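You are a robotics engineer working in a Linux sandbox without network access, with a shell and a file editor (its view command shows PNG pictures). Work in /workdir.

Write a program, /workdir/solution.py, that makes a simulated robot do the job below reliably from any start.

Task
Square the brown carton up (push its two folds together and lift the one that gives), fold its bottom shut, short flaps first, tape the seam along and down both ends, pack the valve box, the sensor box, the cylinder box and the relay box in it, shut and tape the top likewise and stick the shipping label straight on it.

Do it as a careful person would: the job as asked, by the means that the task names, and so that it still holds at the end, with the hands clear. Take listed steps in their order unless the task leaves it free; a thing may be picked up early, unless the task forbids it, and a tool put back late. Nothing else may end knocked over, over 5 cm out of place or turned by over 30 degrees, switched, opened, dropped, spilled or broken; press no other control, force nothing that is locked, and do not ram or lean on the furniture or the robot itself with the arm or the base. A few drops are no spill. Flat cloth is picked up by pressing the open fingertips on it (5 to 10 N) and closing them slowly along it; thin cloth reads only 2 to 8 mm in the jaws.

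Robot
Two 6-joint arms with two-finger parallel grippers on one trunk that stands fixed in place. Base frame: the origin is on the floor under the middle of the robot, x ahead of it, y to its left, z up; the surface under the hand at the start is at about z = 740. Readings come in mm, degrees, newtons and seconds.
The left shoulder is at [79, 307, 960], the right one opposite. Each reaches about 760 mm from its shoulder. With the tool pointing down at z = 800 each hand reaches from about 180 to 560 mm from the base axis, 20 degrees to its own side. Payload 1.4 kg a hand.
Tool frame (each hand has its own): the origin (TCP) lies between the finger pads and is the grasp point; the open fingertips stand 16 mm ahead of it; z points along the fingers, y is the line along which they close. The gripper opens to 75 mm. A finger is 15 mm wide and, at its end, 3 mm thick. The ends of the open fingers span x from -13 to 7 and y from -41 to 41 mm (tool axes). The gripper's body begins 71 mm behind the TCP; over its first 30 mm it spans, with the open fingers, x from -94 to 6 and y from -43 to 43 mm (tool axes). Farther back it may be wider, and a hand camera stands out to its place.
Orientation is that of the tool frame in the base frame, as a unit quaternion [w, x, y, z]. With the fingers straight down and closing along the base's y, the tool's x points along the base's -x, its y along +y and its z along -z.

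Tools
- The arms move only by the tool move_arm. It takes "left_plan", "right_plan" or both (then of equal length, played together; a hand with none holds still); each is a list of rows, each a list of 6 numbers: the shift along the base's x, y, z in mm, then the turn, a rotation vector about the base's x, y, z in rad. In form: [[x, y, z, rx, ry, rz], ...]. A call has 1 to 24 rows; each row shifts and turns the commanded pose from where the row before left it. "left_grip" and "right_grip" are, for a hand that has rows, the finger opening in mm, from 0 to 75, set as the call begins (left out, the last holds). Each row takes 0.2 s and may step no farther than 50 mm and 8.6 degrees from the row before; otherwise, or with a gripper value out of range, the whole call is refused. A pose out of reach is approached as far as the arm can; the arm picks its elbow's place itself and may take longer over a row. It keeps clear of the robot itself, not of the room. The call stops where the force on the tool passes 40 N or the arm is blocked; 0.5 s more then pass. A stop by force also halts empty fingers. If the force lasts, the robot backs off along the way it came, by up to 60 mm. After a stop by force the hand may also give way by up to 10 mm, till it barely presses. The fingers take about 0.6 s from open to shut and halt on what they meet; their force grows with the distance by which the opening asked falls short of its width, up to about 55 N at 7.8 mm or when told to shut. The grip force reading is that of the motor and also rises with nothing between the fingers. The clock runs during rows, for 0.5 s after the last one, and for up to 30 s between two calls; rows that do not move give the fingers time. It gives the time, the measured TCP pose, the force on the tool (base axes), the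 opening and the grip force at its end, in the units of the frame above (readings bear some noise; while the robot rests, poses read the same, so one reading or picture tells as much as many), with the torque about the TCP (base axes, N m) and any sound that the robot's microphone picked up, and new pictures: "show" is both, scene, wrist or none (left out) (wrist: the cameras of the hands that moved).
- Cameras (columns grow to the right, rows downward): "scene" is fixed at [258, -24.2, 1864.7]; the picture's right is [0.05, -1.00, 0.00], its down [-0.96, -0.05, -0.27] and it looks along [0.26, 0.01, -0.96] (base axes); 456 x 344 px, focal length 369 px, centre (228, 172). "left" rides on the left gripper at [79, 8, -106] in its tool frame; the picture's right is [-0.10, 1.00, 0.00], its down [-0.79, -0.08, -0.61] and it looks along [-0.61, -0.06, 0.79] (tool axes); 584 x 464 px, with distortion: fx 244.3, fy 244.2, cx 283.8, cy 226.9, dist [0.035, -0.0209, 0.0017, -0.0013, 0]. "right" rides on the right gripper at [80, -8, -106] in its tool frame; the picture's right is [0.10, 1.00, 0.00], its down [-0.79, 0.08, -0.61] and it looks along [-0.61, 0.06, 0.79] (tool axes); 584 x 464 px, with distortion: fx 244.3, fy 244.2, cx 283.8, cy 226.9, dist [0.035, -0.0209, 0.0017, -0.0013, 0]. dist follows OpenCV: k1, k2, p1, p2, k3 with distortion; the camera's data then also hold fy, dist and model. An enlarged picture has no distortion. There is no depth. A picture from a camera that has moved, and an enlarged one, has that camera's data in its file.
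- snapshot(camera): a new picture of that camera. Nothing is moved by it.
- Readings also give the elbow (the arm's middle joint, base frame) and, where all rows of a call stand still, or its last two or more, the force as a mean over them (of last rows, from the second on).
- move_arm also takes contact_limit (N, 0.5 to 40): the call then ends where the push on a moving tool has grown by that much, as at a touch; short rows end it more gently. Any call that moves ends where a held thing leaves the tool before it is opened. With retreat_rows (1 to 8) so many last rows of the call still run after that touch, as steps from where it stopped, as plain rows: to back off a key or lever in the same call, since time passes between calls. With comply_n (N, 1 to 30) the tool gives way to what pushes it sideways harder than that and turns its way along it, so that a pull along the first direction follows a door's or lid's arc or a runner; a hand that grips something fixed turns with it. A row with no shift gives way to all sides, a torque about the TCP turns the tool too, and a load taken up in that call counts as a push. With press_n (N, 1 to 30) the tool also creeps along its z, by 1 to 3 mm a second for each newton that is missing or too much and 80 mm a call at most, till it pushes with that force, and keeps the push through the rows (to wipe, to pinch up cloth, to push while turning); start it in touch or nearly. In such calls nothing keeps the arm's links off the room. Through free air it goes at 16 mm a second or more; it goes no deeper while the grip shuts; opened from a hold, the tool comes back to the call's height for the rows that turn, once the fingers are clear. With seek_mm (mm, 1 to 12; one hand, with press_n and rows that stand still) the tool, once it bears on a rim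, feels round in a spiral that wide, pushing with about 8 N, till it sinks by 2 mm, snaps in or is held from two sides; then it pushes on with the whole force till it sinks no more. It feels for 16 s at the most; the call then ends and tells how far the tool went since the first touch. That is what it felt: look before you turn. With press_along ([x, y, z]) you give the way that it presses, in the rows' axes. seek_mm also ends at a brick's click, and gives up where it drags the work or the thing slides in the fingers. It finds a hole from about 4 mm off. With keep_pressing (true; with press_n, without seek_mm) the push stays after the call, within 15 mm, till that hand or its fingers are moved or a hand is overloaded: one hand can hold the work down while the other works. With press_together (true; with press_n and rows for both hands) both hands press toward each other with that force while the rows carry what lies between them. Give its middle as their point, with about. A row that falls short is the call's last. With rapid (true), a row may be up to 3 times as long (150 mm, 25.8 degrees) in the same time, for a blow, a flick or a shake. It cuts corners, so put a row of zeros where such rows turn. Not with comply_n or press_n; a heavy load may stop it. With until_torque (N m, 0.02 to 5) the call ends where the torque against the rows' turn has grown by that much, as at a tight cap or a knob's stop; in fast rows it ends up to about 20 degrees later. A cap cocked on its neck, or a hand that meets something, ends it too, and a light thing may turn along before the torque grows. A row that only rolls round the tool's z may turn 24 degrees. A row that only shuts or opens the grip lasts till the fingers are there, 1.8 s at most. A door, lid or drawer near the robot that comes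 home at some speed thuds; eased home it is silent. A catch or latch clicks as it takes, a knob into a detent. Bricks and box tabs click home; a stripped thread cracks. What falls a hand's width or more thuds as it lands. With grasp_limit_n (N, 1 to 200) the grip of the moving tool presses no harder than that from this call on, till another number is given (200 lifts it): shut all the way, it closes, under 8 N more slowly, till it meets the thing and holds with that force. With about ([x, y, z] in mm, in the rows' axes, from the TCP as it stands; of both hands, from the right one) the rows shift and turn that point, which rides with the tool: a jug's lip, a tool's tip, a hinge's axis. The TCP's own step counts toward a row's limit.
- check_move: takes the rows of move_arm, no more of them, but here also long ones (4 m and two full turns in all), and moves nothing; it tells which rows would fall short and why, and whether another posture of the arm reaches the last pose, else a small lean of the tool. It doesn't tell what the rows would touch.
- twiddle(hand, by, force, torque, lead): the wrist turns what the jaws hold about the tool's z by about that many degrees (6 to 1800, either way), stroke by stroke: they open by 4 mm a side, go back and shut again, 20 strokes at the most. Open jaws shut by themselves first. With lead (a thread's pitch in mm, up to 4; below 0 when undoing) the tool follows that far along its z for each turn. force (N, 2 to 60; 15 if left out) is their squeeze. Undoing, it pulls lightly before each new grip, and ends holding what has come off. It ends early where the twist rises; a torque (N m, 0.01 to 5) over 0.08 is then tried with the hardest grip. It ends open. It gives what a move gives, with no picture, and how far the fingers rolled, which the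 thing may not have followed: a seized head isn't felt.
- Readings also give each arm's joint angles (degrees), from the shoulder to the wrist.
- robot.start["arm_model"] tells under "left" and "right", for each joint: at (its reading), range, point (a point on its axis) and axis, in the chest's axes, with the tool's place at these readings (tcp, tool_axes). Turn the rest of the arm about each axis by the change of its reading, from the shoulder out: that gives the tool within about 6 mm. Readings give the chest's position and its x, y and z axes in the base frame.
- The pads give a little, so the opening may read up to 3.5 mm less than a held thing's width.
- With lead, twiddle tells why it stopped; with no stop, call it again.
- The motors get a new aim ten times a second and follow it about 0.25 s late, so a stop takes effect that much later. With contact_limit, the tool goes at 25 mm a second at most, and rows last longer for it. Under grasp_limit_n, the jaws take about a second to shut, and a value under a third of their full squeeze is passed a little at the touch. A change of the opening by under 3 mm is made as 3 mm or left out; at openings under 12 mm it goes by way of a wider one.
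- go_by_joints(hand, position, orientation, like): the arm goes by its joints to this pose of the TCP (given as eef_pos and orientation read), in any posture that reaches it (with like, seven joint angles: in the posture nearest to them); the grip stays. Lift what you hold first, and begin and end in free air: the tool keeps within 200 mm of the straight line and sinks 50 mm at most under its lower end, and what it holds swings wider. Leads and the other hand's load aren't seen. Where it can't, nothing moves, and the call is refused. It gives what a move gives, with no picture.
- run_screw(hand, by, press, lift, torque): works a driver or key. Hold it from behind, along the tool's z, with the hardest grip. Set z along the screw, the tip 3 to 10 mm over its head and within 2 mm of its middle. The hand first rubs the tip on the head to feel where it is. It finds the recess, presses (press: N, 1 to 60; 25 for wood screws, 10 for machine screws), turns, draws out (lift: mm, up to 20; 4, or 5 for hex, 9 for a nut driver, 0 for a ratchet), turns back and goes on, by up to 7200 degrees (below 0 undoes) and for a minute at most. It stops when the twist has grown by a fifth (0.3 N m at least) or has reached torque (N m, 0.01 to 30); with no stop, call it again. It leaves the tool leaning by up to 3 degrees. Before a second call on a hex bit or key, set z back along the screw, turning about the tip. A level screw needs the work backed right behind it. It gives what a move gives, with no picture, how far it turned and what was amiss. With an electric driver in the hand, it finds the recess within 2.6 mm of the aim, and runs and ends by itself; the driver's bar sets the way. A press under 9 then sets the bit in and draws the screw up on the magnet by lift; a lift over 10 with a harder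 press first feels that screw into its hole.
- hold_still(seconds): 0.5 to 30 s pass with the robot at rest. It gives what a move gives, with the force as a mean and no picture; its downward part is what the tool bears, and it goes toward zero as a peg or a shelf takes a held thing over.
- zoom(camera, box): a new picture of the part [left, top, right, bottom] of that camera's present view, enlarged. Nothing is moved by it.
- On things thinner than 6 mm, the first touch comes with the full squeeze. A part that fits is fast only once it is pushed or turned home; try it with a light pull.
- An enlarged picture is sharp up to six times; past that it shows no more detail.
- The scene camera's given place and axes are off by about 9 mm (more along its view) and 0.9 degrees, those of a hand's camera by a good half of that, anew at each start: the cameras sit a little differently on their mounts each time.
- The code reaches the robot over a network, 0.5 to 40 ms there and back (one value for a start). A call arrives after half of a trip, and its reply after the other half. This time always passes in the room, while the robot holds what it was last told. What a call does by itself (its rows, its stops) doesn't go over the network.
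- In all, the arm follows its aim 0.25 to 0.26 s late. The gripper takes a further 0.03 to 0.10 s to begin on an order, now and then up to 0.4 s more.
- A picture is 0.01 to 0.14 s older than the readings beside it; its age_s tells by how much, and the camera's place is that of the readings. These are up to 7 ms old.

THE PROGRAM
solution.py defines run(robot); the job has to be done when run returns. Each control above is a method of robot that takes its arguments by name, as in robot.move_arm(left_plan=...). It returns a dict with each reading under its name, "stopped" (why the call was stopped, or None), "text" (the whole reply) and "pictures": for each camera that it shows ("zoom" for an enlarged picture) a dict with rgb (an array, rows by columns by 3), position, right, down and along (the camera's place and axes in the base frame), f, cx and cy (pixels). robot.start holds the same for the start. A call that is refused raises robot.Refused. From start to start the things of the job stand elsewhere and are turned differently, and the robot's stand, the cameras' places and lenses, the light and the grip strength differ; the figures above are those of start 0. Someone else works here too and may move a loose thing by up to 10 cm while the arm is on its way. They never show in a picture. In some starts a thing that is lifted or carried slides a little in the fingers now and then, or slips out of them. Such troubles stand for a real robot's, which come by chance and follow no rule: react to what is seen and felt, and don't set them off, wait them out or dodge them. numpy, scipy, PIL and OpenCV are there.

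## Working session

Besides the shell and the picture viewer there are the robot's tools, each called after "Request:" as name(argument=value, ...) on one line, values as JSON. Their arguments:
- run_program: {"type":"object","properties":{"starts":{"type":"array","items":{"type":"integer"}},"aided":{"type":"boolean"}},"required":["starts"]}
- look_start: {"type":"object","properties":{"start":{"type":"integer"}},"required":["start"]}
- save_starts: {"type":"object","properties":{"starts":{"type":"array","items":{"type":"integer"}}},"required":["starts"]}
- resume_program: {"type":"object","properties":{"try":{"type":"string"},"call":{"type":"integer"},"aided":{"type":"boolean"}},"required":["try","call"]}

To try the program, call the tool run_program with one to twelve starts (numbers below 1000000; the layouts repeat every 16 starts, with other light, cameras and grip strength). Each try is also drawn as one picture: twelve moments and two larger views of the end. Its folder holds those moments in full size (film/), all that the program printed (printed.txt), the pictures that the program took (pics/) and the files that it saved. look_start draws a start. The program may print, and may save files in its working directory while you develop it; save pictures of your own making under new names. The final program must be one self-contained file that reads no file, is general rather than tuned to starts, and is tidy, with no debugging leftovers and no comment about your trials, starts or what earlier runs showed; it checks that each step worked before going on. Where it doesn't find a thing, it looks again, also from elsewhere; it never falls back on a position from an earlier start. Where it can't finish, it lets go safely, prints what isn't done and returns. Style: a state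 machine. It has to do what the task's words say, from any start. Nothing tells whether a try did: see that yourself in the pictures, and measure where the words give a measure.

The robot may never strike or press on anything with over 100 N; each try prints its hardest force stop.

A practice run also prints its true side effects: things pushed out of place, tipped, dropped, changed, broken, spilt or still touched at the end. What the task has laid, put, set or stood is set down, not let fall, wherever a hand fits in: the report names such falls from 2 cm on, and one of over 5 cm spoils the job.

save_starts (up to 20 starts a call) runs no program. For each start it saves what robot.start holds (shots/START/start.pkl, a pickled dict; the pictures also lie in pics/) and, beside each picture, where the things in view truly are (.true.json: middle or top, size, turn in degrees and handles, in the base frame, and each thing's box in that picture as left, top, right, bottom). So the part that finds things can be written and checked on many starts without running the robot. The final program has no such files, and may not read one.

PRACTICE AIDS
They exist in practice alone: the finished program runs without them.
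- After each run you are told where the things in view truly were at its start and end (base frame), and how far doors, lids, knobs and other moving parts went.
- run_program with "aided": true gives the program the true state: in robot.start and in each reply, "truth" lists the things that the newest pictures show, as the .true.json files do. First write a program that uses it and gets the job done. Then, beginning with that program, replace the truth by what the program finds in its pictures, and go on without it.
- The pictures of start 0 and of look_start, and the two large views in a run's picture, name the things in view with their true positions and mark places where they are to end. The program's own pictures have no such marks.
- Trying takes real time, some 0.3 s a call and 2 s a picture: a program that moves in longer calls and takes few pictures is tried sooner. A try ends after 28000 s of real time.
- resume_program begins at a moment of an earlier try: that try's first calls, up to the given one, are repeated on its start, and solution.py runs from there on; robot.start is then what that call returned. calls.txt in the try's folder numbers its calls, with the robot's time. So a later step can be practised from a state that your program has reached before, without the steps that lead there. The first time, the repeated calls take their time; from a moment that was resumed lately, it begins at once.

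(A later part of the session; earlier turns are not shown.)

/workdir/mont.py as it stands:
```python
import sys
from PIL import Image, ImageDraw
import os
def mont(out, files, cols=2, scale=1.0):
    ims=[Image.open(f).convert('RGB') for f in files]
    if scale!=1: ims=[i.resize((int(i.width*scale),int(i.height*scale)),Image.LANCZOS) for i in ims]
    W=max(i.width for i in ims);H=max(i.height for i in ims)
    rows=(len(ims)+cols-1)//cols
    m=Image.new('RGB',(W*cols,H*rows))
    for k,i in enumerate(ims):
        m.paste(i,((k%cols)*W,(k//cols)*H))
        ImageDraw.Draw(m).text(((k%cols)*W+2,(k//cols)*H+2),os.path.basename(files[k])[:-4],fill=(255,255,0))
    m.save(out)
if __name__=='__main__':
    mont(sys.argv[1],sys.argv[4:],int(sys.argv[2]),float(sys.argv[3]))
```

```bash
cd /workdir; cat plan.py dev.py
```

```text
from shape import *

TABLE = 740.0
rad = np.radians
OTHER = {"left": "right", "right": "left"}


class Trouble(Exception):
    """A step did not work."""


class Room:
    """The things that the arms keep clear of, as boxes."""

    def __init__(self):
        self.blocks, self.held = {}, {}
        self.put("table", pose((700, 0, TABLE - 100)), vec(500, 1500, 100))
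        self.put("chest", pose((0, 0, 680)), vec(155, 450, 200))

    def put(self, name, T, half):
        self.blocks[name] = (T, half)
        self.packed = None

    def drop(self, name):
        self.blocks = {k: v for k, v in self.blocks.items() if not k.startswith(name)}
        self.packed = None

    def put_carton(self, T, shear, flaps):
        for (wall, end), (mid, a, b, n) in carton_plates(shear, flaps).items():
            half = vec(np.linalg.norm(a), np.linalg.norm(b), BOARD / 2)
            self.put(f"carton {wall} {end}", T @ tool(mid, n, x=a), half)

    def balls(self, hand, q, gap):
        balls = spheres(hand, q, gap)
        if hand in self.held:
            load = self.held[hand]
            balls = np.vstack([balls, np.column_stack([apply(fk(hand, q), load[:, :3]), load[:, 3]])])
        return balls

    def gap(self, balls, touch=(), ignore=()):
        """Least distance of the balls from the room; the fingers may touch what is named in touch."""
        if self.packed is None:
            self.packed = [np.array(v) for v in zip(*self.blocks.values())]
        T, half = self.packed
        d = np.abs((balls[None, :, :3] - T[:, None, :3, 3]) @ T[:, :3, :3]) - half[:, None]
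        gaps = np.linalg.norm(np.maximum(d, 0), axis=2) + np.minimum(d.max(2), 0) - balls[:, 3]
        for k, name in enumerate(self.blocks):
            if name.startswith(ignore):
                gaps[k] = np.inf
            elif name.startswith(touch):
                gaps[k, :TIPS] = np.inf
        self.nearest = (list(self.blocks)[gaps.min(1).argmin()], gaps.min(0).argmin())
        return gaps.min()


class Mover:
    """Chooses and drives paths that are in reach and clear of the room and of the other arm."""

    def __init__(self, arms, room):
        self.arms, self.room, self.dice = arms, room, np.random.default_rng(0)

    def standing(self, hand):
        return self.room.balls(hand, self.arms.q[hand], self.arms.gap[hand])

    def slack(self, paths, gap=0.0, touch=(), ignore=(), enough=-np.inf, alone=False):
        """Least room (mm) along paths of tool poses; a degree short of a joint's limit counts as 2 mm."""
        least = np.inf
        joints = {}
        for hand, path in paths.items():
            joints[hand] = []
            for T in path:
                q, margin = ik(hand, T)
                joints[hand].append(q)
                least = min(least, 2 * np.degrees(margin) - (30 if margin < 0 else 0))
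                if least < enough:
                    return least
        rest = [] if alone else [self.standing(h) for h in SIDE if h not in paths]
        for k in range(max(len(p) for p in paths.values())):
            both = [self.room.balls(h, qs[min(k, len(qs) - 1)], gap[h] if isinstance(gap, dict) else gap) for h, qs in joints.items()]
            least = min(least, *(self.room.gap(b, touch, ignore) for b in both))
            if len(both + rest) == 2:
                least = min(least, ball_gap(*both, *rest) - 10)
            if least < enough:
                break
        return least

    def best(self, options, make, plenty=20.0, need=0.0, **checks):
        """The (cost, ...) option whose paths, from make, have the most room less its cost."""
        top, chosen, room = -np.inf, None, -np.inf
        for cost, *option in sorted(options, key=lambda o: o[0]):
            if plenty - cost <= top:
                break
            slack = self.slack(make(*option), enough=max(top + cost, need), **checks)
            if slack >= need and min(slack, plenty) - cost > top:
                top, chosen, room = min(slack, plenty) - cost, option, slack
        if chosen is None:
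            raise Trouble("no clear way for the arm")
        self.note = (chosen, round(room))
        return chosen

    def route(self, hand, T, gap, ignore=()):
        """Joint waypoints from where the hand is to the pose T."""
        other = self.standing(OTHER[hand])
        qa, qb = ik(hand, self.arms.aim[hand])[0], ik(hand, T)[0]

        def room_at(q):
            balls = self.room.balls(hand, q, gap)
            return min(self.room.gap(balls, ignore=ignore), ball_gap(balls, other) - 10), balls[:, :3]

        ends = [room_at(qa), room_at(qb)]

        def clear(p, q):
            n = int(np.abs((q - p) * SWEEP).sum() / 25) + 2
            for t in self.dice.permutation(np.linspace(0, 1, n + 1)):
                room, centres = room_at(p + t * (q - p))
                near = (min(r, 25) - 3 + 0.15 * np.linalg.norm(centres[0] - c[0]) for r, c in ends)
                if room < min(25, *near):
                    return False
            return True

        def length(way):
            return np.linalg.norm(np.diff([qa, *way, qb], axis=0) * SWEEP, axis=1).sum()

        def around(q, spread):
            A = fk(hand, q)
            p = A[:3, 3] + self.dice.normal(0, spread / 2, 3) + self.dice.uniform(0, spread) * UP - self.dice.uniform(0, spread) * A[:3, 2]
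            found = ik(hand, pose(p, A[:3, :3]))[0] + self.dice.normal(0, spread / 500, 6) * vec(0, 0, 0, 1, 1, 1)
            return np.clip(found, Q_LOW + vec(0.1, 0.1, 0.5, 0.1, 0.15, 0.1), Q_HIGH - 0.15)

        if clear(qa, qb):
            return [qa, qb]
        for spread in (50, 100, 160, 240, 320):
            ways = [[around(qa + t * (qb - qa), spread)] for t in self.dice.uniform(0, 1, 25)]
            ways += [[around(qa, spread), around(qb, spread)] for _ in range(45)]
            for way in sorted(ways, key=length):
                way = [qa, *way, qb]
                if all(clear(p, q) for p, q in zip(way, way[1:])):
                    return way
        raise Trouble(f"no clear route for the {hand} arm")

    def travel(self, hand, T, opening=None, ignore=(), pace=1.0):
        gap = max(self.arms.gap[hand], opening or 0)
        way = self.route(hand, T, gap, ignore)
        path = [T for p, q in zip(way, way[1:]) for T in joint_steps(hand, p, q, pace)]
        if not self.arms.play({hand: path}, None if opening is None else {hand: opening}):
            raise Trouble(f"the {hand} arm was stopped on its way")
import numpy as np, pickle, time, os
from PIL import Image
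from mot import *
np.set_printoptions(precision=1,suppress=True,linewidth=200)
_log=open('log.txt','a',buffering=1)
def log(*a): print(*a,file=_log)
class Spy:
    """wraps robot: counts calls, logs stops and sounds"""
    def __init__(s,robot):
        s.r=robot; s.start=robot.start; s.Refused=robot.Refused; s.n=0; s.truth={}
        s.take(robot.start)
    def take(s,r):
        if r.get('truth'): s.last=r
        for t in r.get('truth',[]) or []: s.truth[t['name']]=t
    def __getattr__(s,name):
        f=getattr(s.r,name)
        def g(**k):
            r=f(**k); s.n+=1; s.take(r)
            std=('taken','time','left_','right_','chest','left joints allow','right joints allow','stops so far')
            ex=[l for l in r['text'].split('\n') if not l.startswith(std) and 'times; it has' not in l and l.strip()]
            if ex: log(f'   [{s.n}] {name}:',' | '.join(ex))
            return r
        return g
def project(pic,P):
    d=np.asarray(P,float)-pic['position']
    z=d@pic['along']
    return np.stack([pic['cx']+pic['f']*(d@pic['right'])/z, pic['cy']+pic['f']*(d@pic['down'])/z],-1)
def zoom_at(robot,cam,P,size,camera='scene'):
    u,v=project(cam,P); H,W=cam['rgb'].shape[:2]
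    w=min(W,size*cam['f']/((np.asarray(P)-cam['position'])@cam['along'])); h=w*H/W
    u=np.clip(u,w/2,W-w/2); v=np.clip(v,h/2,H-h/2)
    return robot.zoom(camera=camera,box=[int(round(x)) for x in (u-w/2,v-h/2,u+w/2,v+h/2)])['pictures']['zoom']
def state(A,tag=''):
    log(f'[{A.robot.n}] {tag} t={A.reply["time"]}',*[f"{h[0].upper()} p{A.now[h][:3,3]} e{A.now[h][:3,3]-A.aim[h][:3,3]} F{A.force[h]} g{A.gap[h]}" for h in SIDE])
def carton_state(robot):
    T=robot.truth; c=T.get('brown carton',{})
    s=f"   carton {c.get('centre')} yaw {c.get('yaw')} tilt {c.get('tilt')} |"
    for n,t in sorted(T.items()):
        if 'now' in t and abs(t['now'])>1.5 and 'back wall' not in n: s+=' '+''.join(w[0] for w in n.split()[2:])+f"={t['now']:.0f}"
    log(s)
def joints(A,h):
    J=jacobian(h,A.q[h]); tau=J.T@np.r_[A.force[h],A.torque[h]]
    log('      ',h,'dq',np.degrees(A.q[h]-ik(h,A.aim[h])[0]).round(2).tolist(),'tau',tau.round(2).tolist())
K=vec(80,80,80,10,10,10)
def loaded(h,T,F,at=vec(0,0,16)):
    q=ik(h,T)[0]; W=np.r_[F,np.cross(T[:3,:3]@at/1000,F)]
    return fk(h,q+jacobian(h,q).T@W/K)
def tip(p,z,**k):
    return tool(p-16*unit(z),z,**k)
def tipnow(A,h): return apply(A.now[h],vec(0,0,16))
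import glob
class DevArms(Arms):
    """remembers the commanded poses per call so that a resumed run knows them"""
    def __init__(s,robot):
        s.hist={}
        Arms.__init__(s,robot)
        key=s.key(robot.start)
        if robot.start.get('time',0)>0:
            best=None
            for f in sorted(glob.glob('/workdir/runs/*/aims.pkl'),key=os.path.getmtime)[::-1][:40]:
                for k,a in load_all(f):
                    d=np.abs(np.array(k)-key).sum()
                    if best is None or d<best[0]: best=(d,a,f)
                if best and best[0]<0.01: break
            if best and best[0]<8: log('resumed',best[0],best[2]); s.aim=best[1]
        s.out=open('aims.pkl','wb')
    def key(s,r): return np.r_[r['time']*10,r['left_eef_pos'],r['right_eef_pos']]
    def play(s,paths,*a,**k):
        for h,p in paths.items():
            for T in p:
                q,m=ik(h,T)
                if m<-0.02 and m<ik(h,s.aim[h])[1]-.02: raise ValueError(f'{h} cannot reach {T[:3,3]} z {T[:3,2]} q {np.degrees(q)}')
        ok=Arms.play(s,paths,*a,**k); s.dump(); return ok
    def dump(s):
        pickle.dump((s.key(s.reply),dict(s.aim)),s.out); s.out.flush()
    def wait(s,t):
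        s.read(s.robot.hold_still(seconds=t)); s.dump()
def load_all(f):
    out=[]
    with open(f,'rb') as h:
        while True:
            try: out.append(pickle.load(h))
            except Exception: return out
FRICTION=vec(.6,.9,.9,.12,.1,.1)
def torques(h,q,loads):
    """joint torques with which the tool exerts forces F at base points P"""
    p=fk(h,q)[:3,3]; W=np.zeros(6)
    for F,P in loads: W+=np.r_[F,np.cross((P-p)/1000,F)]
    return jacobian(h,q).T@W
def pushing(h,T,*loads):
    q=ik(h,T)[0]
    return fk(h,q+torques(h,q,loads)/K)
def exerted(A,h,P,*known):
    q=A.q[h]; tau=K*(ik(h,A.aim[h])[0]-q)-torques(h,q,known)
    M=np.array([torques(h,q,[(e,P)]) for e in np.eye(3)]).T
    return np.linalg.lstsq(M/FRICTION[:,None],tau/FRICTION,rcond=None)[0]
ROLLER=vec(141,-50,0)
def gun_pose(p,d,th):
    x=-(np.cos(th)*d+np.sin(th)*UP)
    return tool(p,np.cross(UP,d),x=x)@pose(-ROLLER)
def hold(a,x=-62): return tool(vec(x,-17,-4),vec(np.sin(a),0,-np.cos(a)),x=vec(1,0,0))
from plan import *
from scipy.optimize import least_squares
class TrueCarton:
    def __init__(s,robot): s.robot=robot; s.T=None; s.shear=np.radians(2); s.flaps={}; s.fresh=set()
    def key(s,n):
        w=n.split()[2:]
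        return ('front',0) if not w else (w[0],{'wall':0,'top':1,'bottom':-1}[w[1]])
    def update(s,reply=None):
        reply=reply or s.robot.last
        ts=[t for t in reply['truth'] if t['name'].startswith('brown carton')]
        pts=[]; s.fresh=set(); ang=None; shear=None
        for t in ts:
            if 'inside' in t['name']: pts.append((None,vec(*t['top']))); continue
            k=s.key(t['name']); pts.append((k,vec(*t['centre']))); s.fresh.add(k)
            if k[1]: s.flaps[k]=np.radians(t['now'])
            elif k[0]!='front': shear=np.radians(180-t['now'] if k[0]=='back' else t['now'])
        def fit(sh):
            P=carton_plates(sh,s.flaps)
            M=np.array([P[k][0] if k else P['front',0][0]+vec(0,76.7,-45) for k,_ in pts]); W=np.array([p for _,p in pts])
            R=Rotation.align_vectors(W-W.mean(0),M-M.mean(0))[0].as_matrix(); T=pose(W.mean(0)-R@M.mean(0),R)
            return np.sqrt(((apply(T,M)-W)**2).sum(1).mean()),sh,T
        if len(pts)<3: log('   few truth',len(pts)); return s
        s.err,s.shear,s.T=fit(shear) if shear is not None else min((fit(a) for a in np.radians(np.arange(2,179))),key=lambda r:r[0]+.01*abs(r[1]-s.shear))
        if hasattr(s,'room'): true_room(s.room,s.robot,s)
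        return s
    def plate(s,*k):
        m,a,b,n=carton_plates(s.shear,s.flaps)[k]; R=s.T[:3,:3]
        return apply(s.T,m),R@a,R@b,R@n
    def say(s,tag=''):
        s.update(); R=s.T[:3,:3]
        f=' '.join(f"{k[0][0]}{'t' if k[1]>0 else 'b'}{'=' if k in s.fresh else '~'}{np.degrees(a):.0f}" for k,a in sorted(s.flaps.items(),key=lambda x:(x[0][1],x[0][0])) if abs(a)>.03)
        log(f"[{s.robot.n}] {tag} carton {s.T[:3,3].round(0)} yaw {np.degrees(np.arctan2(R[1,0],R[0,0])):.0f} cant {np.degrees(np.arcsin(R[2,0])):.0f} roll {np.degrees(np.arctan2(R[2,1],R[2,2])):.0f} shear {np.degrees(s.shear):.0f} {f}"+(f' err {s.err:.1f}' if s.err>2 else ''))
        return s

def true_room(room,robot,C=None):
    for n,t in robot.truth.items():
        if n.endswith(' box') or n=='label feeder':
            room.put(n,pose(t['centre'],rz(rad(t['yaw']))),vec(*t['size'])/2)
    if C: room.put_carton(C.T,C.shear,C.flaps)
def setup(robot):
    robot=Spy(robot); A=DevArms(robot); cam=robot.snapshot(camera='scene')['pictures']['scene']
    C=TrueCarton(robot).say(); room=Room(); true_room(room,robot,C); M=Mover(A,room)
    C.room=room
    return robot,A,cam,C,room,M
GUN_BALLS=np.array([[37,9.5,0,58],[141,-50,14,14],[141,-50,-14,14],[129,-23,14,12],[129,-23,-14,12],[105,-25,0,25]]+[[x,-17,0,19] for x in (-140,-115,-90)],float)
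class GunTest:
    def __init__(s,robot):
        s.robot,s.A,s.cam,s.C,s.room,s.M=setup(robot); s.H=hold(rad(15)); s.frame(); s.err=vec(0,0,0)
    def frame(s):
        C=s.C; s.d=unit(C.T[:3,0]*vec(1,1,0)); s.n=np.cross(UP,s.d); s.o=C.T[:3,3]+52.5*UP; s.B=np.array([s.d,s.n,UP])
    def held(s): s.room.held['right']=np.column_stack([apply(inv(s.H),GUN_BALLS[:,:3]),GUN_BALLS[:,3]])
    def P(s,*p): return s.o+vec(*p)@s.B
    def cmd(s,p,th,F=(0,0,0)):
        p=s.P(*p)-s.err; Gp=gun_pose(p,s.d,rad(th))
        return pushing('right',Gp@s.H,(3.6*UP,apply(Gp,vec(15,0,0))),(vec(*F)@s.B,p))
    def rep(s,tag):
        A=s.A; Gn=A.now['right']@inv(s.H); p=apply(Gn,ROLLER); F=exerted(A,'right',p,(3.6*UP,apply(Gn,vec(15,0,0)))); t=s.robot.truth['red tape gun']
        s.C.say(tag)
        log('     roller',s.B@(p+s.err-s.o),'F',s.B@F,'th',np.degrees(np.arcsin(-Gn[2,0])).round(1),'gunerr',s.B@(vec(*t['centre'])-Gn[:3,3]),'Ltip',s.B@(tipnow(A,'left')-s.o),'LF',s.B@exerted(A,'left',tipnow(A,'left')))
        new=set(s.robot.truth)-getattr(s,'names',set(s.robot.truth)); s.names=set(s.robot.truth)
        for k in new: log('NEW',s.robot.truth[k])
    def shot(s,p=(0,0,0),size=420): zoom_at(s.robot,s.cam,s.P(*p),size)
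    def left(s,p,t,F=(0,0,0)):
        return loaded('left',tip(s.P(*p),-np.sin(rad(t))*s.d-np.cos(rad(t))*UP,x=s.d),vec(*F)@s.B)
def true_roller(g):
    t=g.robot.truth['red tape gun']; c=vec(*t['centre']); Gn=g.A.now['right']@inv(g.H)
    if not t.get('handles'): return apply(Gn,ROLLER)+c-Gn[:3,3]
    u=unit(vec(*t['handles'][0])-c); z=unit(Gn[:3,2]-u*(u@Gn[:3,2])); x=rot(z,-np.arctan2(-17,-94))@u
    return c+141*x-50*np.cross(z,x)
def g_now(g):
    Gn=g.A.now['right']@inv(g.H); p=apply(Gn,ROLLER)
    return g.B@(p+g.err-g.o),g.B@exerted(g.A,'right',p,(3.6*UP,apply(Gn,vec(15,0,0))))
def g_go(g,p,th,F,tag=''):
    g.A.move({'right':g.cmd(p,th,F)},mm=8,deg=3); q,f=g_now(g); g.C.update()
    log(f'[{g.robot.n}]{tag} to',vec(*p),round(th),vec(*F),'read',q,'F',f,'true',g.B@(true_roller(g)-g.o),'carton',(g.B@(g.C.T[:3,3]+52.5*UP-g.o)).round(0),[round(np.degrees(g.C.flaps[w,-1])) for w in ('front','back')])
    return q,f
```

```bash
cd /workdir; for r in 010 027 030 031 034; do echo "=== $r"; cat runs/${r}_start5/solution.py; done
```

```text
=== 010
import sys; sys.path.insert(0,'/workdir')
from dev import *
def run(robot):
    robot=Spy(robot); A=Arms(robot); cam=robot.start['pictures']['scene']
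    def see(tag=''):
        zoom_at(robot,cam,vec(420,-160,800),600); state(A,tag); carton_state(robot)
    L=lambda p: tip(p,vec(0.3,-.5,-1),y=vec(0,1,0))
    R=lambda p: tip(p,vec(0.2,.3,-1),y=vec(0,1,0))
    A.swing({'left':L(vec(420,20,830)),'right':R(vec(420,-385,830))},grip={'left':0,'right':0})
    A.move({'left':L(vec(420,20,760)),'right':R(vec(420,-385,760))})
    A.move({'left':L(vec(420,20,732)),'right':R(vec(420,-385,732))},mm=5); state(A)
    zl=tipnow(A,'left')[2]; zr=tipnow(A,'right')[2]; log(zl,zr)
    pl=vec(420,20,zl-4); pr=vec(420,-385,zr+4)
    A.move({'left':L(pl),'right':R(pr)},mm=5); state(A)
    for k in range(3):
        A.move({'right':shifted(A.aim['right'],vec(0,8,pr[2]-tipnow(A,'right')[2]))},mm=5); log(tipnow(A,'right'))
    for k in range(3):
        A.move({'right':shifted(A.aim['right'],vec(0,6,0))},mm=5); log(tipnow(A,'right'),A.force['right'])
    pl=tipnow(A,'left'); pr=tipnow(A,'right')

    A.move({'left':loaded('left',L(pl),vec(0,-20,-5)),'right':loaded('right',R(pr+vec(0,0,18)),vec(0,20,0))},mm=12,deg=4); carton_state(robot)
    H=vec(420,pr[1]+153,zr+3)
    def RR(a,r=152):
        a=np.radians(a); return tip(H+r*vec(0,-np.cos(a),np.sin(a)),rx(a*.6)@vec(0.2,.3,-1),y=vec(0,1,1))
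    for a,f in ((10,12),(15,8),(25,5),(40,4),(60,3),(80,2),(90,2)):
        d=unit(vec(0,np.cos(np.radians(a*.6)),-np.sin(np.radians(a*.6))))
        A.move({'left':loaded('left',L(pl),vec(0,-f,-4)),'right':loaded('right',RR(a),f*d)},mm=10,deg=3)
        state(A,a); carton_state(robot)
    see()
    for a in (90,100,110,120,135):
        A.move({'right':[RR(b,150) for b in np.linspace(min(90,a),a,4)]},mm=10); state(A,a); carton_state(robot)
        A.move({'right':shifted(RR(a-45,150),vec(0,-15,0))},mm=10); carton_state(robot)
        A.read(robot.hold_still(seconds=3)); carton_state(robot)
    see()
=== 027
import sys; sys.path.insert(0,'/workdir')
from dev import *
def run(robot):
    robot=Spy(robot); A=DevArms(robot); cam=robot.snapshot(camera='scene')['pictures']['scene']
    C=TrueCarton(robot).say()
    def shot(): zoom_at(robot,cam,vec(420,-80,880),520)
    pl,pr=tipnow(A,'left'),tipnow(A,'right'); log(pl,pr,A.now['right'][:3,2])
    L=lambda p,t: tip(p,vec(.3,-np.sin(np.radians(t)),-np.cos(np.radians(t))),y=vec(0,1,0))
    R=lambda p,t: tip(p,vec(.3,np.sin(np.radians(t)),-np.cos(np.radians(t))),y=vec(0,1,0))
    hinge=vec(pr[0],pr[1],743); r=pr[2]-743
    def go(d,tl,dy=0):
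        a=np.radians(d)
        A.move({'left':L(pl+vec(0,-dy,0),tl),'right':R(hinge+r*vec(0,-np.cos(a),np.sin(a))+vec(0,6-dy,0),50)},mm=10,deg=4); C.say(f'{d}')
    go(90,50,20)
    for d in (100,110,120,128): go(d,55,30)
    shot()
    go(105,55,30); go(75,55,30); A.wait(2); C.say('free')
    A.move({'left':shifted(A.aim['left'],vec(0,20,20)),'right':shifted(A.aim['right'],vec(0,-50,60))})
    A.move({'left':shifted(A.aim['left'],vec(-60,40,150))}); C.say(); shot()
=== 030
import sys; sys.path.insert(0,'/workdir')
from dev import *
def run(robot):
    robot,A,cam,C,room,M=setup(robot)
    def shot(): zoom_at(robot,cam,vec(410,-80,900),480)
    m,a,b,n=C.plate('back',-1); e=-unit(b); l=C.T[:3,0]
    def grip(skew,dn):
        R=rot(l,rad(dn)); z=np.cos(rad(skew))*e-np.sin(rad(skew))*l
        T=tool(m+b+16*e+10*l,R@z,x=R@(l+e))
        return {'left':[shifted(T,-50*R@e),T]}
    M.travel('right',tool(vec(380,-420,1000),vec(.5,0,-1),x=vec(-1,0,0)))
    o=M.best([(dn+abs(sk-45)*.2,sk,dn) for sk in (35,45,55,62) for dn in (0,5,10,15)],grip,gap=40,touch=('carton back -1',)); log(M.note)
    pre,T=grip(*o)['left']
    M.travel('left',pre,40); A.settle({'left':pre},1)
    A.move({'left':shifted(A.aim['left'],T[:3,3]-pre[:3,3])},mm=15); C.say('in'); state(A)
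    A.grip('left',0); C.say('pinched'); assert A.gap['left']>1.5
    C0=C.T; rel=inv(C.T)@grip(o[0],0)['left'][1]
    goal=vec(410,-80); yaw0=np.arctan2(C0[1,0],C0[0,0])
    def at(t,up):
        r=np.pi/2*(1+t)
        p=vec(*(C0[:2,3]+t*(goal-C0[:2,3])),740+up+76*np.sin(r)-127*np.cos(r))
        return pose(p,rz(yaw0+t*(rad(120)-yaw0))@rx(r))@rel
    A.move({'left':[at(t,12) for t in np.linspace(0.2,1,9)]},mm=20,deg=5); C.say('up'); state(A)
    A.move({'left':at(1,-5)},mm=8); C.say('down'); state(A)
    A.grip('left',30); C.say('open')
    A.move({'left':shifted(A.aim['left']@pose(vec(0,0,-40)),vec(0,0,40))},mm=15); C.say('free'); shot()
    # short flaps
    c=C.T[:3,3].copy(); d=unit(C.T[:3,0]*vec(1,1,0)); n=np.cross(UP,d); top=c[2]+47
    def L(s,h,t=45): return tip(vec(*c[:2],top+h)+s*d,-np.sin(rad(t))*d-np.cos(rad(t))*UP,x=d)
    def R(s,h,t=45): return tip(vec(*c[:2],top+h)-s*d,np.sin(rad(t))*d-np.cos(rad(t))*UP-.5*n,x=n)
    M.travel('left',L(145,55),0); M.travel('right',R(145,55),0); A.settle({'left':L(145,55),'right':R(145,55)},1); C.say('ready')
    for f in (0,15,30,45,60,75,90,105,120):
        f=rad(f)
        s,h=112-55*np.sin(f)+5*np.cos(f),55*np.cos(f)+5*np.sin(f)
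        g={'left':[L(s,h,50-f*4)],'right':[R(s,h,45-f*8)]}
        A.move(g,mm=8); C.say(f'{np.degrees(f):.0f} slack {M.slack(g,ignore=("carton left","carton right")):.0f}')
    shot(); state(A)
    A.move({'left':[L(70,60),L(150,110)],'right':[R(70,60),R(150,110)]},mm=12); A.wait(2); C.say('released'); shot()
=== 031
import sys; sys.path.insert(0,'/workdir')
from dev import *
def run(robot):
    robot,A,cam,C,room,M=setup(robot)
    def shot(): zoom_at(robot,cam,vec(420,-90,900),480)
    c=C.T[:3,3].copy(); d=unit(C.T[:3,0]*vec(1,1,0)); n=np.cross(UP,d); top=c[2]+47
    def L(s,h,t=45): return tip(vec(*c[:2],top+h)+s*d,-np.sin(rad(t))*d-np.cos(rad(t))*UP,x=d)
    def R(s,h,t=45): return tip(vec(*c[:2],top+h)-s*d,np.sin(rad(t))*d-np.cos(rad(t))*UP-.5*n,x=n)
    def go(f,F,r=50,t=None):
        f=rad(f); s,h=112-r*np.sin(f)+5*np.cos(f),r*np.cos(f)+5*np.sin(f)
        TL,TR=L(s,h,t or 50-f*8),R(s,h,t or 45-f*8)
        g={'left':[loaded('left',TL,-F*(np.cos(f)*d+np.sin(f)*UP))],'right':[loaded('right',TR,-F*(-np.cos(f)*d+np.sin(f)*UP))]}
        A.move(g,mm=8); C.say(f'{np.degrees(f):.0f} slack {M.slack({"left":[TL],"right":[TR]},ignore=("carton left","carton right")):.0f}')
        log('    F',exerted(A,'left',tipnow(A,'left')),exerted(A,'right',tipnow(A,'right')))
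    go(90,4); go(60,0); go(30,0); go(5,0); A.wait(2); C.say('released after 90'); shot()
    go(60,2); go(90,4); go(105,5); go(120,5); go(130,5); shot()
    go(90,0); go(60,0); go(30,0); A.wait(2); C.say('released after 130'); shot()
    A.wait(10); C.say()
=== 034
import sys; sys.path.insert(0,'/workdir')
from dev import *
def run(robot):
    robot,A,cam,C,room,M=setup(robot)
    def shot(): zoom_at(robot,cam,vec(420,-90,900),480)
    for e in (1,):
        c=C.T[:3,3].copy(); d=unit(C.T[:3,0]*vec(1,1,0)); n=np.cross(UP,d); top=c[2]+47
        def W(s,h,t,o): return tip(vec(*c[:2],top+h)+e*s*d+o*n,-UP-t*n,x=n)
        o=(0,32)
        M.travel('right',W(100,35,*o),66); A.settle({'right':W(100,35,*o)},1)
        A.move({'right':shifted(A.aim['right'],-72*UP)},mm=12); C.say('down'); state(A)
        A.move({'right':shifted(A.aim['right'],e*8*d)},mm=6,grip={'right':4}); C.say('4'); state(A)
        G=pose(vec(440,-90,868),rz(rad(122))@rx(np.pi))@inv(C.T)@A.now['right']
        A.move({'right':G},mm=8,deg=3); C.say('dragged')
        A.move({'right':shifted(A.aim['right'],-e*6*d+75*UP)},mm=12,grip={'right':40}); C.say('free'); state(A); shot()
    c=C.T[:3,3].copy(); d=unit(C.T[:3,0]*vec(1,1,0)); n=np.cross(UP,d); top=c[2]+50.7
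    def P(side,f,s,r=50):
        f=rad(f); return vec(*c[:2],top+r*np.cos(f)+5*np.sin(f))+side*n*(77-r*np.sin(f)+5*np.cos(f))+s*d
    L=lambda f: tip(P(-1,f,5),-UP-.9*d+.35*n,x=d)
    R=lambda f: tip(P(1,f,5),-UP+.3*d-.8*n,x=rz(rad(110))@d)
    def go(f,F):
        g={'left':[L(f)],'right':[R(f)]}; a=rad(f)
        sl=M.slack(g,touch=('carton',))
        A.move({'left':loaded('left',L(f),-F*(-np.cos(a)*n+np.sin(a)*UP)),'right':loaded('right',R(f),-F*(np.cos(a)*n+np.sin(a)*UP))},mm=8); C.say(f'{f} slack {sl:.0f}')
        log('    F',exerted(A,'left',tipnow(A,'left')),exerted(A,'right',tipnow(A,'right')))
    M.travel('right',R(-30),0); M.travel('left',L(-30));  A.settle({'left':L(-30),'right':R(-30)},1); C.say('ready')
    for f,F in ((-5,0),(10,2),(25,4),(45,5),(65,5),(80,6),(90,7)): go(f,F)
    shot()
    for f,F in ((60,0),(30,0)): go(f,F)
    shot()
    for f,F in ((70,4),(90,7),(100,9),(110,10)): go(f,F)
    shot()
    for f,F in ((80,0),(50,0),(30,0)): go(f,F)
    shot()
```

```bash
cd /workdir; for r in 033 035 039 040 043 044; do echo "=== $r"; cat runs/${r}_start5/solution.py; done; cat show.sh
```

```text
=== 033
import sys; sys.path.insert(0,'/workdir')
from dev import *
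def run(robot):
    robot,A,cam,C,room,M=setup(robot)
    def shot(): zoom_at(robot,cam,vec(420,-90,900),480)
    M.travel('left',tool(vec(330,250,1050),vec(.5,-.3,-1),x=vec(-1,0,0)))
    for e in (-1,1):
        c=C.T[:3,3].copy(); d=unit(C.T[:3,0]*vec(1,1,0)); n=np.cross(UP,d); top=c[2]+47
        def W(s,h,t,o): return tip(vec(*c[:2],top+h)+e*s*d+o*n,-UP-t*n,x=n)
        o=M.best([(abs(t)*10,t,o) for t in (-.1,0,.1,.2,.3) for o in (-10,0,10,20,30,40)],lambda t,o:{'right':[W(90,35,t,o),W(90,-35,t,o)]},need=-20,gap=55,ignore=('carton left','carton right')); log(M.note)
        M.travel('right',W(90,35,*o),55); A.settle({'right':W(90,35,*o)},1)
        A.move({'right':shifted(A.aim['right'],-72*UP)},mm=12); C.say('down'); state(A)
        A.move({'right':shifted(A.aim['right'],e*18*d)},mm=6,grip={'right':12}); C.say('12'); state(A)
        A.grip('right',4); C.say('4'); state(A); shot()
        A.move({'right':shifted(A.aim['right'],-e*10*d+75*UP)},mm=12,grip={'right':40}); C.say('free'); state(A); shot()
=== 035
import sys; sys.path.insert(0,'/workdir')
from dev import *
def run(robot):
    robot,A,cam,C,room,M=setup(robot)
    def shot(): zoom_at(robot,cam,vec(420,-90,900),480)
    d=C.T[:3,0]; T=shifted(A.aim['right'],-6*d+75*UP); T=pose(T[:3,3],rot(d,-.2)@T[:3,:3])
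    A.move({'right':T},mm=12,grip={'right':40}); C.say('free'); state(A); shot()
    c=C.T[:3,3].copy(); d=unit(C.T[:3,0]*vec(1,1,0)); n=np.cross(UP,d); top=c[2]+50.7
    def P(side,f,s,r=50):
        f=rad(f); return vec(*c[:2],top+r*np.cos(f)+5*np.sin(f))+side*n*(77-r*np.sin(f)+5*np.cos(f))+s*d
    L=lambda f: tip(P(-1,f,5),-UP-.9*d+.35*n,x=d)
    R=lambda f: tip(P(1,f,5),-UP+.3*d-.8*n,x=rz(rad(110))@d)
    def go(f,F):
        g={'left':[L(f)],'right':[R(f)]}; a=rad(f)
        sl=M.slack(g,touch=('carton',))
        A.move({'left':loaded('left',L(f),-F*(-np.cos(a)*n+np.sin(a)*UP)),'right':loaded('right',R(f),-F*(np.cos(a)*n+np.sin(a)*UP))},mm=8); C.say(f'{f} slack {sl:.0f}')
        log('    F',exerted(A,'left',tipnow(A,'left')),exerted(A,'right',tipnow(A,'right')))
    M.travel('right',R(-30),0); M.travel('left',L(-30));  A.settle({'left':L(-30),'right':R(-30)},1); C.say('ready')
    for f,F in ((-5,0),(10,2),(25,4),(45,5),(65,5),(80,6),(90,7)): go(f,F)
    shot()
    for f,F in ((60,0),(30,0)): go(f,F)
    shot()
    for f,F in ((70,4),(90,7),(100,9),(110,10)): go(f,F)
    shot()
    for f,F in ((80,0),(50,0),(30,0)): go(f,F)
    shot()
=== 039
import sys; sys.path.insert(0,'/workdir')
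from dev import *
def run(robot):
    robot,A,cam,C,room,M=setup(robot)
    def shot(): zoom_at(robot,cam,vec(420,-90,900),480)
    c=C.T[:3,3].copy(); d=unit(C.T[:3,0]*vec(1,1,0)); n=np.cross(UP,d); top=866+50.7
    def P(side,f,s,r=62):
        return vec(*c[:2],top+r*np.cos(f)+5*np.sin(f))+side*n*(77-r*np.sin(f)+5*np.cos(f))+s*d
    L=lambda f: tip(P(-1,f,0)+9*UP,-UP-1.3*d+.2*n,x=d)
    R=lambda f: tip(P(1,f,4),-UP+.3*d-.8*n,x=rz(rad(110))@d)
    def go(f,F):
        a=b=rad(f)
        A.move({'left':loaded('left',L(a),-F*(-np.cos(a)*n+np.sin(a)*UP)),'right':loaded('right',R(b),-F*(np.cos(b)*n+np.sin(b)*UP))},mm=8); C.say(f'{f} {F}')
        B=np.array([d,n,UP]); o=vec(*c[:2],top)
        log('    F',B@exerted(A,'left',tipnow(A,'left')),B@exerted(A,'right',tipnow(A,'right')),'tips',B@(tipnow(A,'left')-o),B@(tipnow(A,'right')-o))
    A.move({'left':L(-.15),'right':R(-.15)})
    for f,F in ((0,0),(15,7),(30,8),(45,8),(60,8),(75,8),(90,8)): go(f,F)
    shot()
    for f,F in ((60,0),(30,0)): go(f,F)
    shot()
    for f,F in ((70,4),(90,8),(100,12),(110,14)): go(f,F)
    shot()
    for f,F in ((80,0),(50,0),(30,0)): go(f,F)
    shot()
=== 040
import sys; sys.path.insert(0,'/workdir')
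from dev import *
def run(robot):
    g=GunTest(robot); A,M,C=g.A,g.M,g.C
    A.move({'left':shifted(A.aim['left'],30*UP+40*g.d),'right':shifted(A.aim['right'],20*UP+30*g.n)})
    G=pose(vec(469,-496,769),rz(np.radians(10))); T=G@g.H
    T=pose(T[:3,3]-vec(0,0,4),rz(np.radians(14))@T[:3,:3])
    if ik('right',T)[1]<0: T=pose(T[:3,3],rz(np.radians(-28))@T[:3,:3])
    M.travel('right',shifted(T,vec(0,0,90)),70)
    A.move({'right':T},mm=20); A.grip('right',0); state(A)
    A.move({'right':shifted(T,vec(0,0,120))},mm=25); g.held()
    M.travel('left',g.left((60,0,70),45),56); A.settle({'left':g.left((60,0,70),45)},1)
    A.move({'left':g.left((60,0,35),45,(0,0,-5))},mm=10); C.say('touch')
    A.move({'left':g.left((60,0,2),45,(0,0,-16))},mm=10,grip={'left':30}); C.say('held')
    M.travel('right',g.cmd((-165,0,-30),50)); g.rep('near'); g.shot()
    g.robot.snapshot(camera='left'); g.robot.snapshot(camera='right')
=== 043
import sys; sys.path.insert(0,'/workdir')
from dev import *
def run(robot):
    g=GunTest(robot); A,M,C=g.A,g.M,g.C; g.held()
    go=lambda *a: g_go(g,*a)
    go((-155,0,-55),95,(0,0,0))
    g.err=true_roller(g)-apply(A.now['right']@inv(g.H),ROLLER); log(g.B@g.err)
    q,f=go((-140,0,-55),95,(0,0,0))
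    q,f=go((-126,0,-55),95,(4,f[1],f[2])); g.shot((-110,0,0),300)
    for z in (-45,-35,-25,-15,-5):
        q,f=go((q[0],0,z),95,(4,f[1],f[2]))
    w=q[0]
    for a in (30,60,90):
        a=rad(a); q,f=go((w+13*(1-np.cos(a)),0,13*np.sin(a)),90,(4*np.cos(a)+2*np.sin(a),0,-4*np.sin(a)+2*np.cos(a)))
    for s in (-95,-75,-55):
        q,f=go((s,0,q[2]),85,(f[0],f[1],-5))
    g.shot((-70,0,0),300); g.robot.snapshot(camera='right')
    for s in (-35,-15):
        log(M.slack({'right':[gun_pose(g.P(s,0,12),g.d,rad(85))@g.H]},gap=22,ignore=('carton',)))
        q,f=go((s,0,q[2]),85,(f[0],f[1],-5))
    A.move({'left':g.left((70,0,10),45)},mm=8); C.say('left off')
    A.move({'left':g.left((120,0,60),45)},mm=20); C.say('left off'); g.shot((0,0,0),400)
=== 044
import sys; sys.path.insert(0,'/workdir')
from dev import *
def run(robot):
    g=GunTest(robot); A,M,C=g.A,g.M,g.C; g.held()
    go=lambda *a: g_go(g,*a)
    M.travel('left',tool(vec(300,400,900),vec(-.1,-.1,-1),x=vec(-.3,1,0)))
    g.err=true_roller(g)-apply(A.now['right']@inv(g.H),ROLLER); log(g.B@g.err)
    q,f=g_now(g)
    for s,th in ((0,80),(20,70),(45,60),(70,50),(90,40),(105,35)):
        q,f=go((s,0,q[2]),th,(max(f[0],2.5),f[1],-5))
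    q,f=go((118,0,9),35,(1,f[1],-4))
    q,f=go((126,0,0),35,(-1,0,-3))
    for z in (-12,-24,-36,-48,-56):
        q,f=go((126,0,z),35,(-2,f[1],f[2]))
    g.shot((110,0,0),300); g.robot.snapshot(camera='left')
    for th in (45,55,65,75):
        q,f=go((126+max(0,th-49)*.45,0,-56),th,(-1,0,-2))
        if 'snap' in A.reply['text']: break
    g.robot.snapshot(camera='left')
    q,f=go((170,0,-56),th,(0,0,0)); g.robot.snapshot(camera='left')
    q,f=go((170,0,40),th,(0,0,0)); g.robot.snapshot(camera='left')
    q,f=go((-190,60,100),th,(0,0,0)); g.robot.snapshot(camera='left'); g.shot()
#!/bin/bash
# show.sh [cols] [scale] [pattern] : log + montage of last run
d=$(ls -d runs/* | sort -t/ -k2 -n | tail -1); echo $d; cat $d/log.txt; rm -f v/a.png
python3 mont.py v/a.png ${1:-4} ${2:-1} $(ls $d/pics/*${3-zoom}.png | grep -v /000_ | tail -${4:-16})
```

View /workdir/start0/pics/000_scene.png

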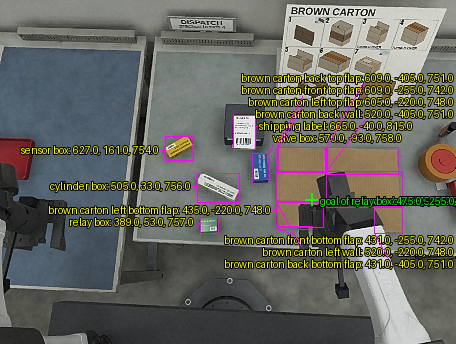

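```bash
cd /workdir; ls v | head -50; ls runs | tr '\n' ' '; ls shots/0 shots/0/pics; python3 - <<'E'
import json
for t in json.load(open('shots/0/pics/000_scene.true.json')) if isinstance(json.load(open('shots/0/pics/000_scene.true.json')),list) else json.load(open('shots/0/pics/000_scene.true.json')).items(): print(t)
E
```

```text
a.png
all.png
b.png
002_start0 003_start5 004_start5 005_start5 006_start5 007_start5 008_start5 009_start5 010_start5 011_start5 012_start5 013_start15 014_start15 015_start5 016_start15 017_start15 018_start5 019_start5 020_start5 021_start5 022_start5 023_start5 024_start5 025_start5 026_start5 027_start5 028_start5 029_start5 030_start5 031_start5 032_start5 033_start5 034_start5 035_start5 036_start5 037_start5 038_start5 039_start5 040_start5 041_start5 042_start5 043_start5 044_start5 045_start1 045_start10 045_start5 045_start8 shots/0:
pics
start.pkl

shots/0/pics:
000_left.json
000_left.png
000_left.true.json
000_right.json
000_right.png
000_right.true.json
000_scene.json
000_scene.png
000_scene.true.json
('time_s', 0.0)
('things', [{'name': 'brown carton', 'centre': [520.0, -255.0, 742.0], 'size': [220.0, 101.0, 4.0], 'yaw': -90.0, 'tilt': 0, 'foot_top_z': [740.0, 743.0]}, {'name': 'valve box', 'centre': [570.0, -93.0, 758.0], 'size': [85.0, 45.0, 36.0], 'yaw': -175.0, 'tilt': 0, 'foot_top_z': [740.0, 776.0], 'box': [252, 153, 269, 183]}, {'name': 'brown carton inside', 'top': [475.0, -255.0, 818.0], 'size': [208.0, 138.0], 'yaw': -90.0}, {'name': 'sensor box', 'centre': [627.0, 161.0, 754.0], 'size': [80.0, 36.0, 28.0], 'yaw': 123.0, 'tilt': 0, 'foot_top_z': [740.0, 768.0], 'box': [165, 136, 193, 160]}, {'name': 'cylinder box', 'centre': [505.0, 33.0, 756.0], 'size': [125.0, 34.0, 32.0], 'yaw': 67.0, 'tilt': 0, 'foot_top_z': [740.0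, 772.0], 'box': [197, 173, 239, 202]}, {'name': 'relay box', 'centre': [389.0, 53.0, 757.0], 'size': [50.0, 40.0, 34.0], 'yaw': -84.0, 'tilt': 0, 'foot_top_z': [740.0, 774.0], 'box': [200, 217, 218, 233]}, {'name': 'shipping label', 'centre': [665.0, -40.0, 815.0], 'size': [64.0, 104.0, 0.0], 'yaw': -90.0, 'tilt': 0, 'foot_top_z': [814.0, 816.0], 'box': [233, 115, 255, 149]}, {'name': 'brown carton left bottom flap', 'centre': [435.0, -220.0, 748.0], 'handles': [[405.0, -244.0, 749.0]], 'moves': 'turns', 'axis': [0.0, -1.0, 0.03], 'pivot': [473.0, -220.0, 748.0], 'now': 0.0, 'shut_open': [90.0, 0.0], 'box': [277, 201, 323, 227]}, {'name': 'brown carton front bottom flap', 'centre': [431.0, -255.0, 742.0], 'handles': [[401.0, -219.0, 742.0]], 'moves': 'turns', 'axis': [0.0, 1.0, 0.0], 'pivot': [469.0, -255.0, 742.0], 'now': 0.0, 'shut_open': [90.0, 0.0], 'box': [277, 226, 312, 229]}, {'name': 'brown carton left wall', 'centre': [520.0, -220.0, 748.0], 'moves': 'turns', 'axis': [-1.0, 0.0, 0.0], 'pivot': [520.0, -295.0, 749.0], 'now': 2.0, 'shut_open': [90.0, 0.0], 'box': [276, 171, 326, 202]}, {'name': 'brown carton back bottom flap', 'centre': [431.0, -405.0, 751.0], 'handles': [[401.0, -441.0, 751.0]], 'moves': 'turns', 'axis': [0.0, -1.0, 0.0], 'pivot': [469.0, -405.0, 751.0], 'now': 0.0, 'shut_open': [90.0, 0.0], 'box': [374, 206, 402, 233]}, {'name': 'brown carton back wall', 'centre': [520.0, -405.0, 751.0], 'moves': 'turns', 'axis': [-1.0, 0.0, 0.0], 'pivot': [520.0, -515.0, 749.0], 'now': 178.0, 'shut_open': [90.0, 0.0], 'box': [326, 171, 402, 207]}, {'name': 'brown carton left top flap', 'centre': [605.0, -220.0, 748.0], 'handles': [[635.0, -220.0, 748.0]], 'moves': 'turns', 'axis': [0.0, 1.0, -0.03], 'pivot': [567.0, -220.0, 748.0], 'now': 0.0, 'shut_open': [90.0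, 0.0], 'box': [278, 147, 325, 172]}, {'name': 'brown carton front top flap', 'centre': [609.0, -255.0, 742.0], 'handles': [[639.0, -255.0, 742.0]], 'moves': 'turns', 'axis': [0.0, -1.0, 0.0], 'pivot': [571.0, -255.0, 742.0], 'now': 0.0, 'shut_open': [90.0, 0.0], 'box': [277, 147, 327, 172]}, {'name': 'brown carton back top flap', 'centre': [609.0, -405.0, 751.0], 'handles': [[639.0, -405.0, 751.0]], 'moves': 'turns', 'axis': [0.0, 1.0, 0.0], 'pivot': [571.0, -405.0, 751.0], 'now': 0.0, 'shut_open': [90.0, 0.0], 'box': [326, 147, 398, 174]}])
```

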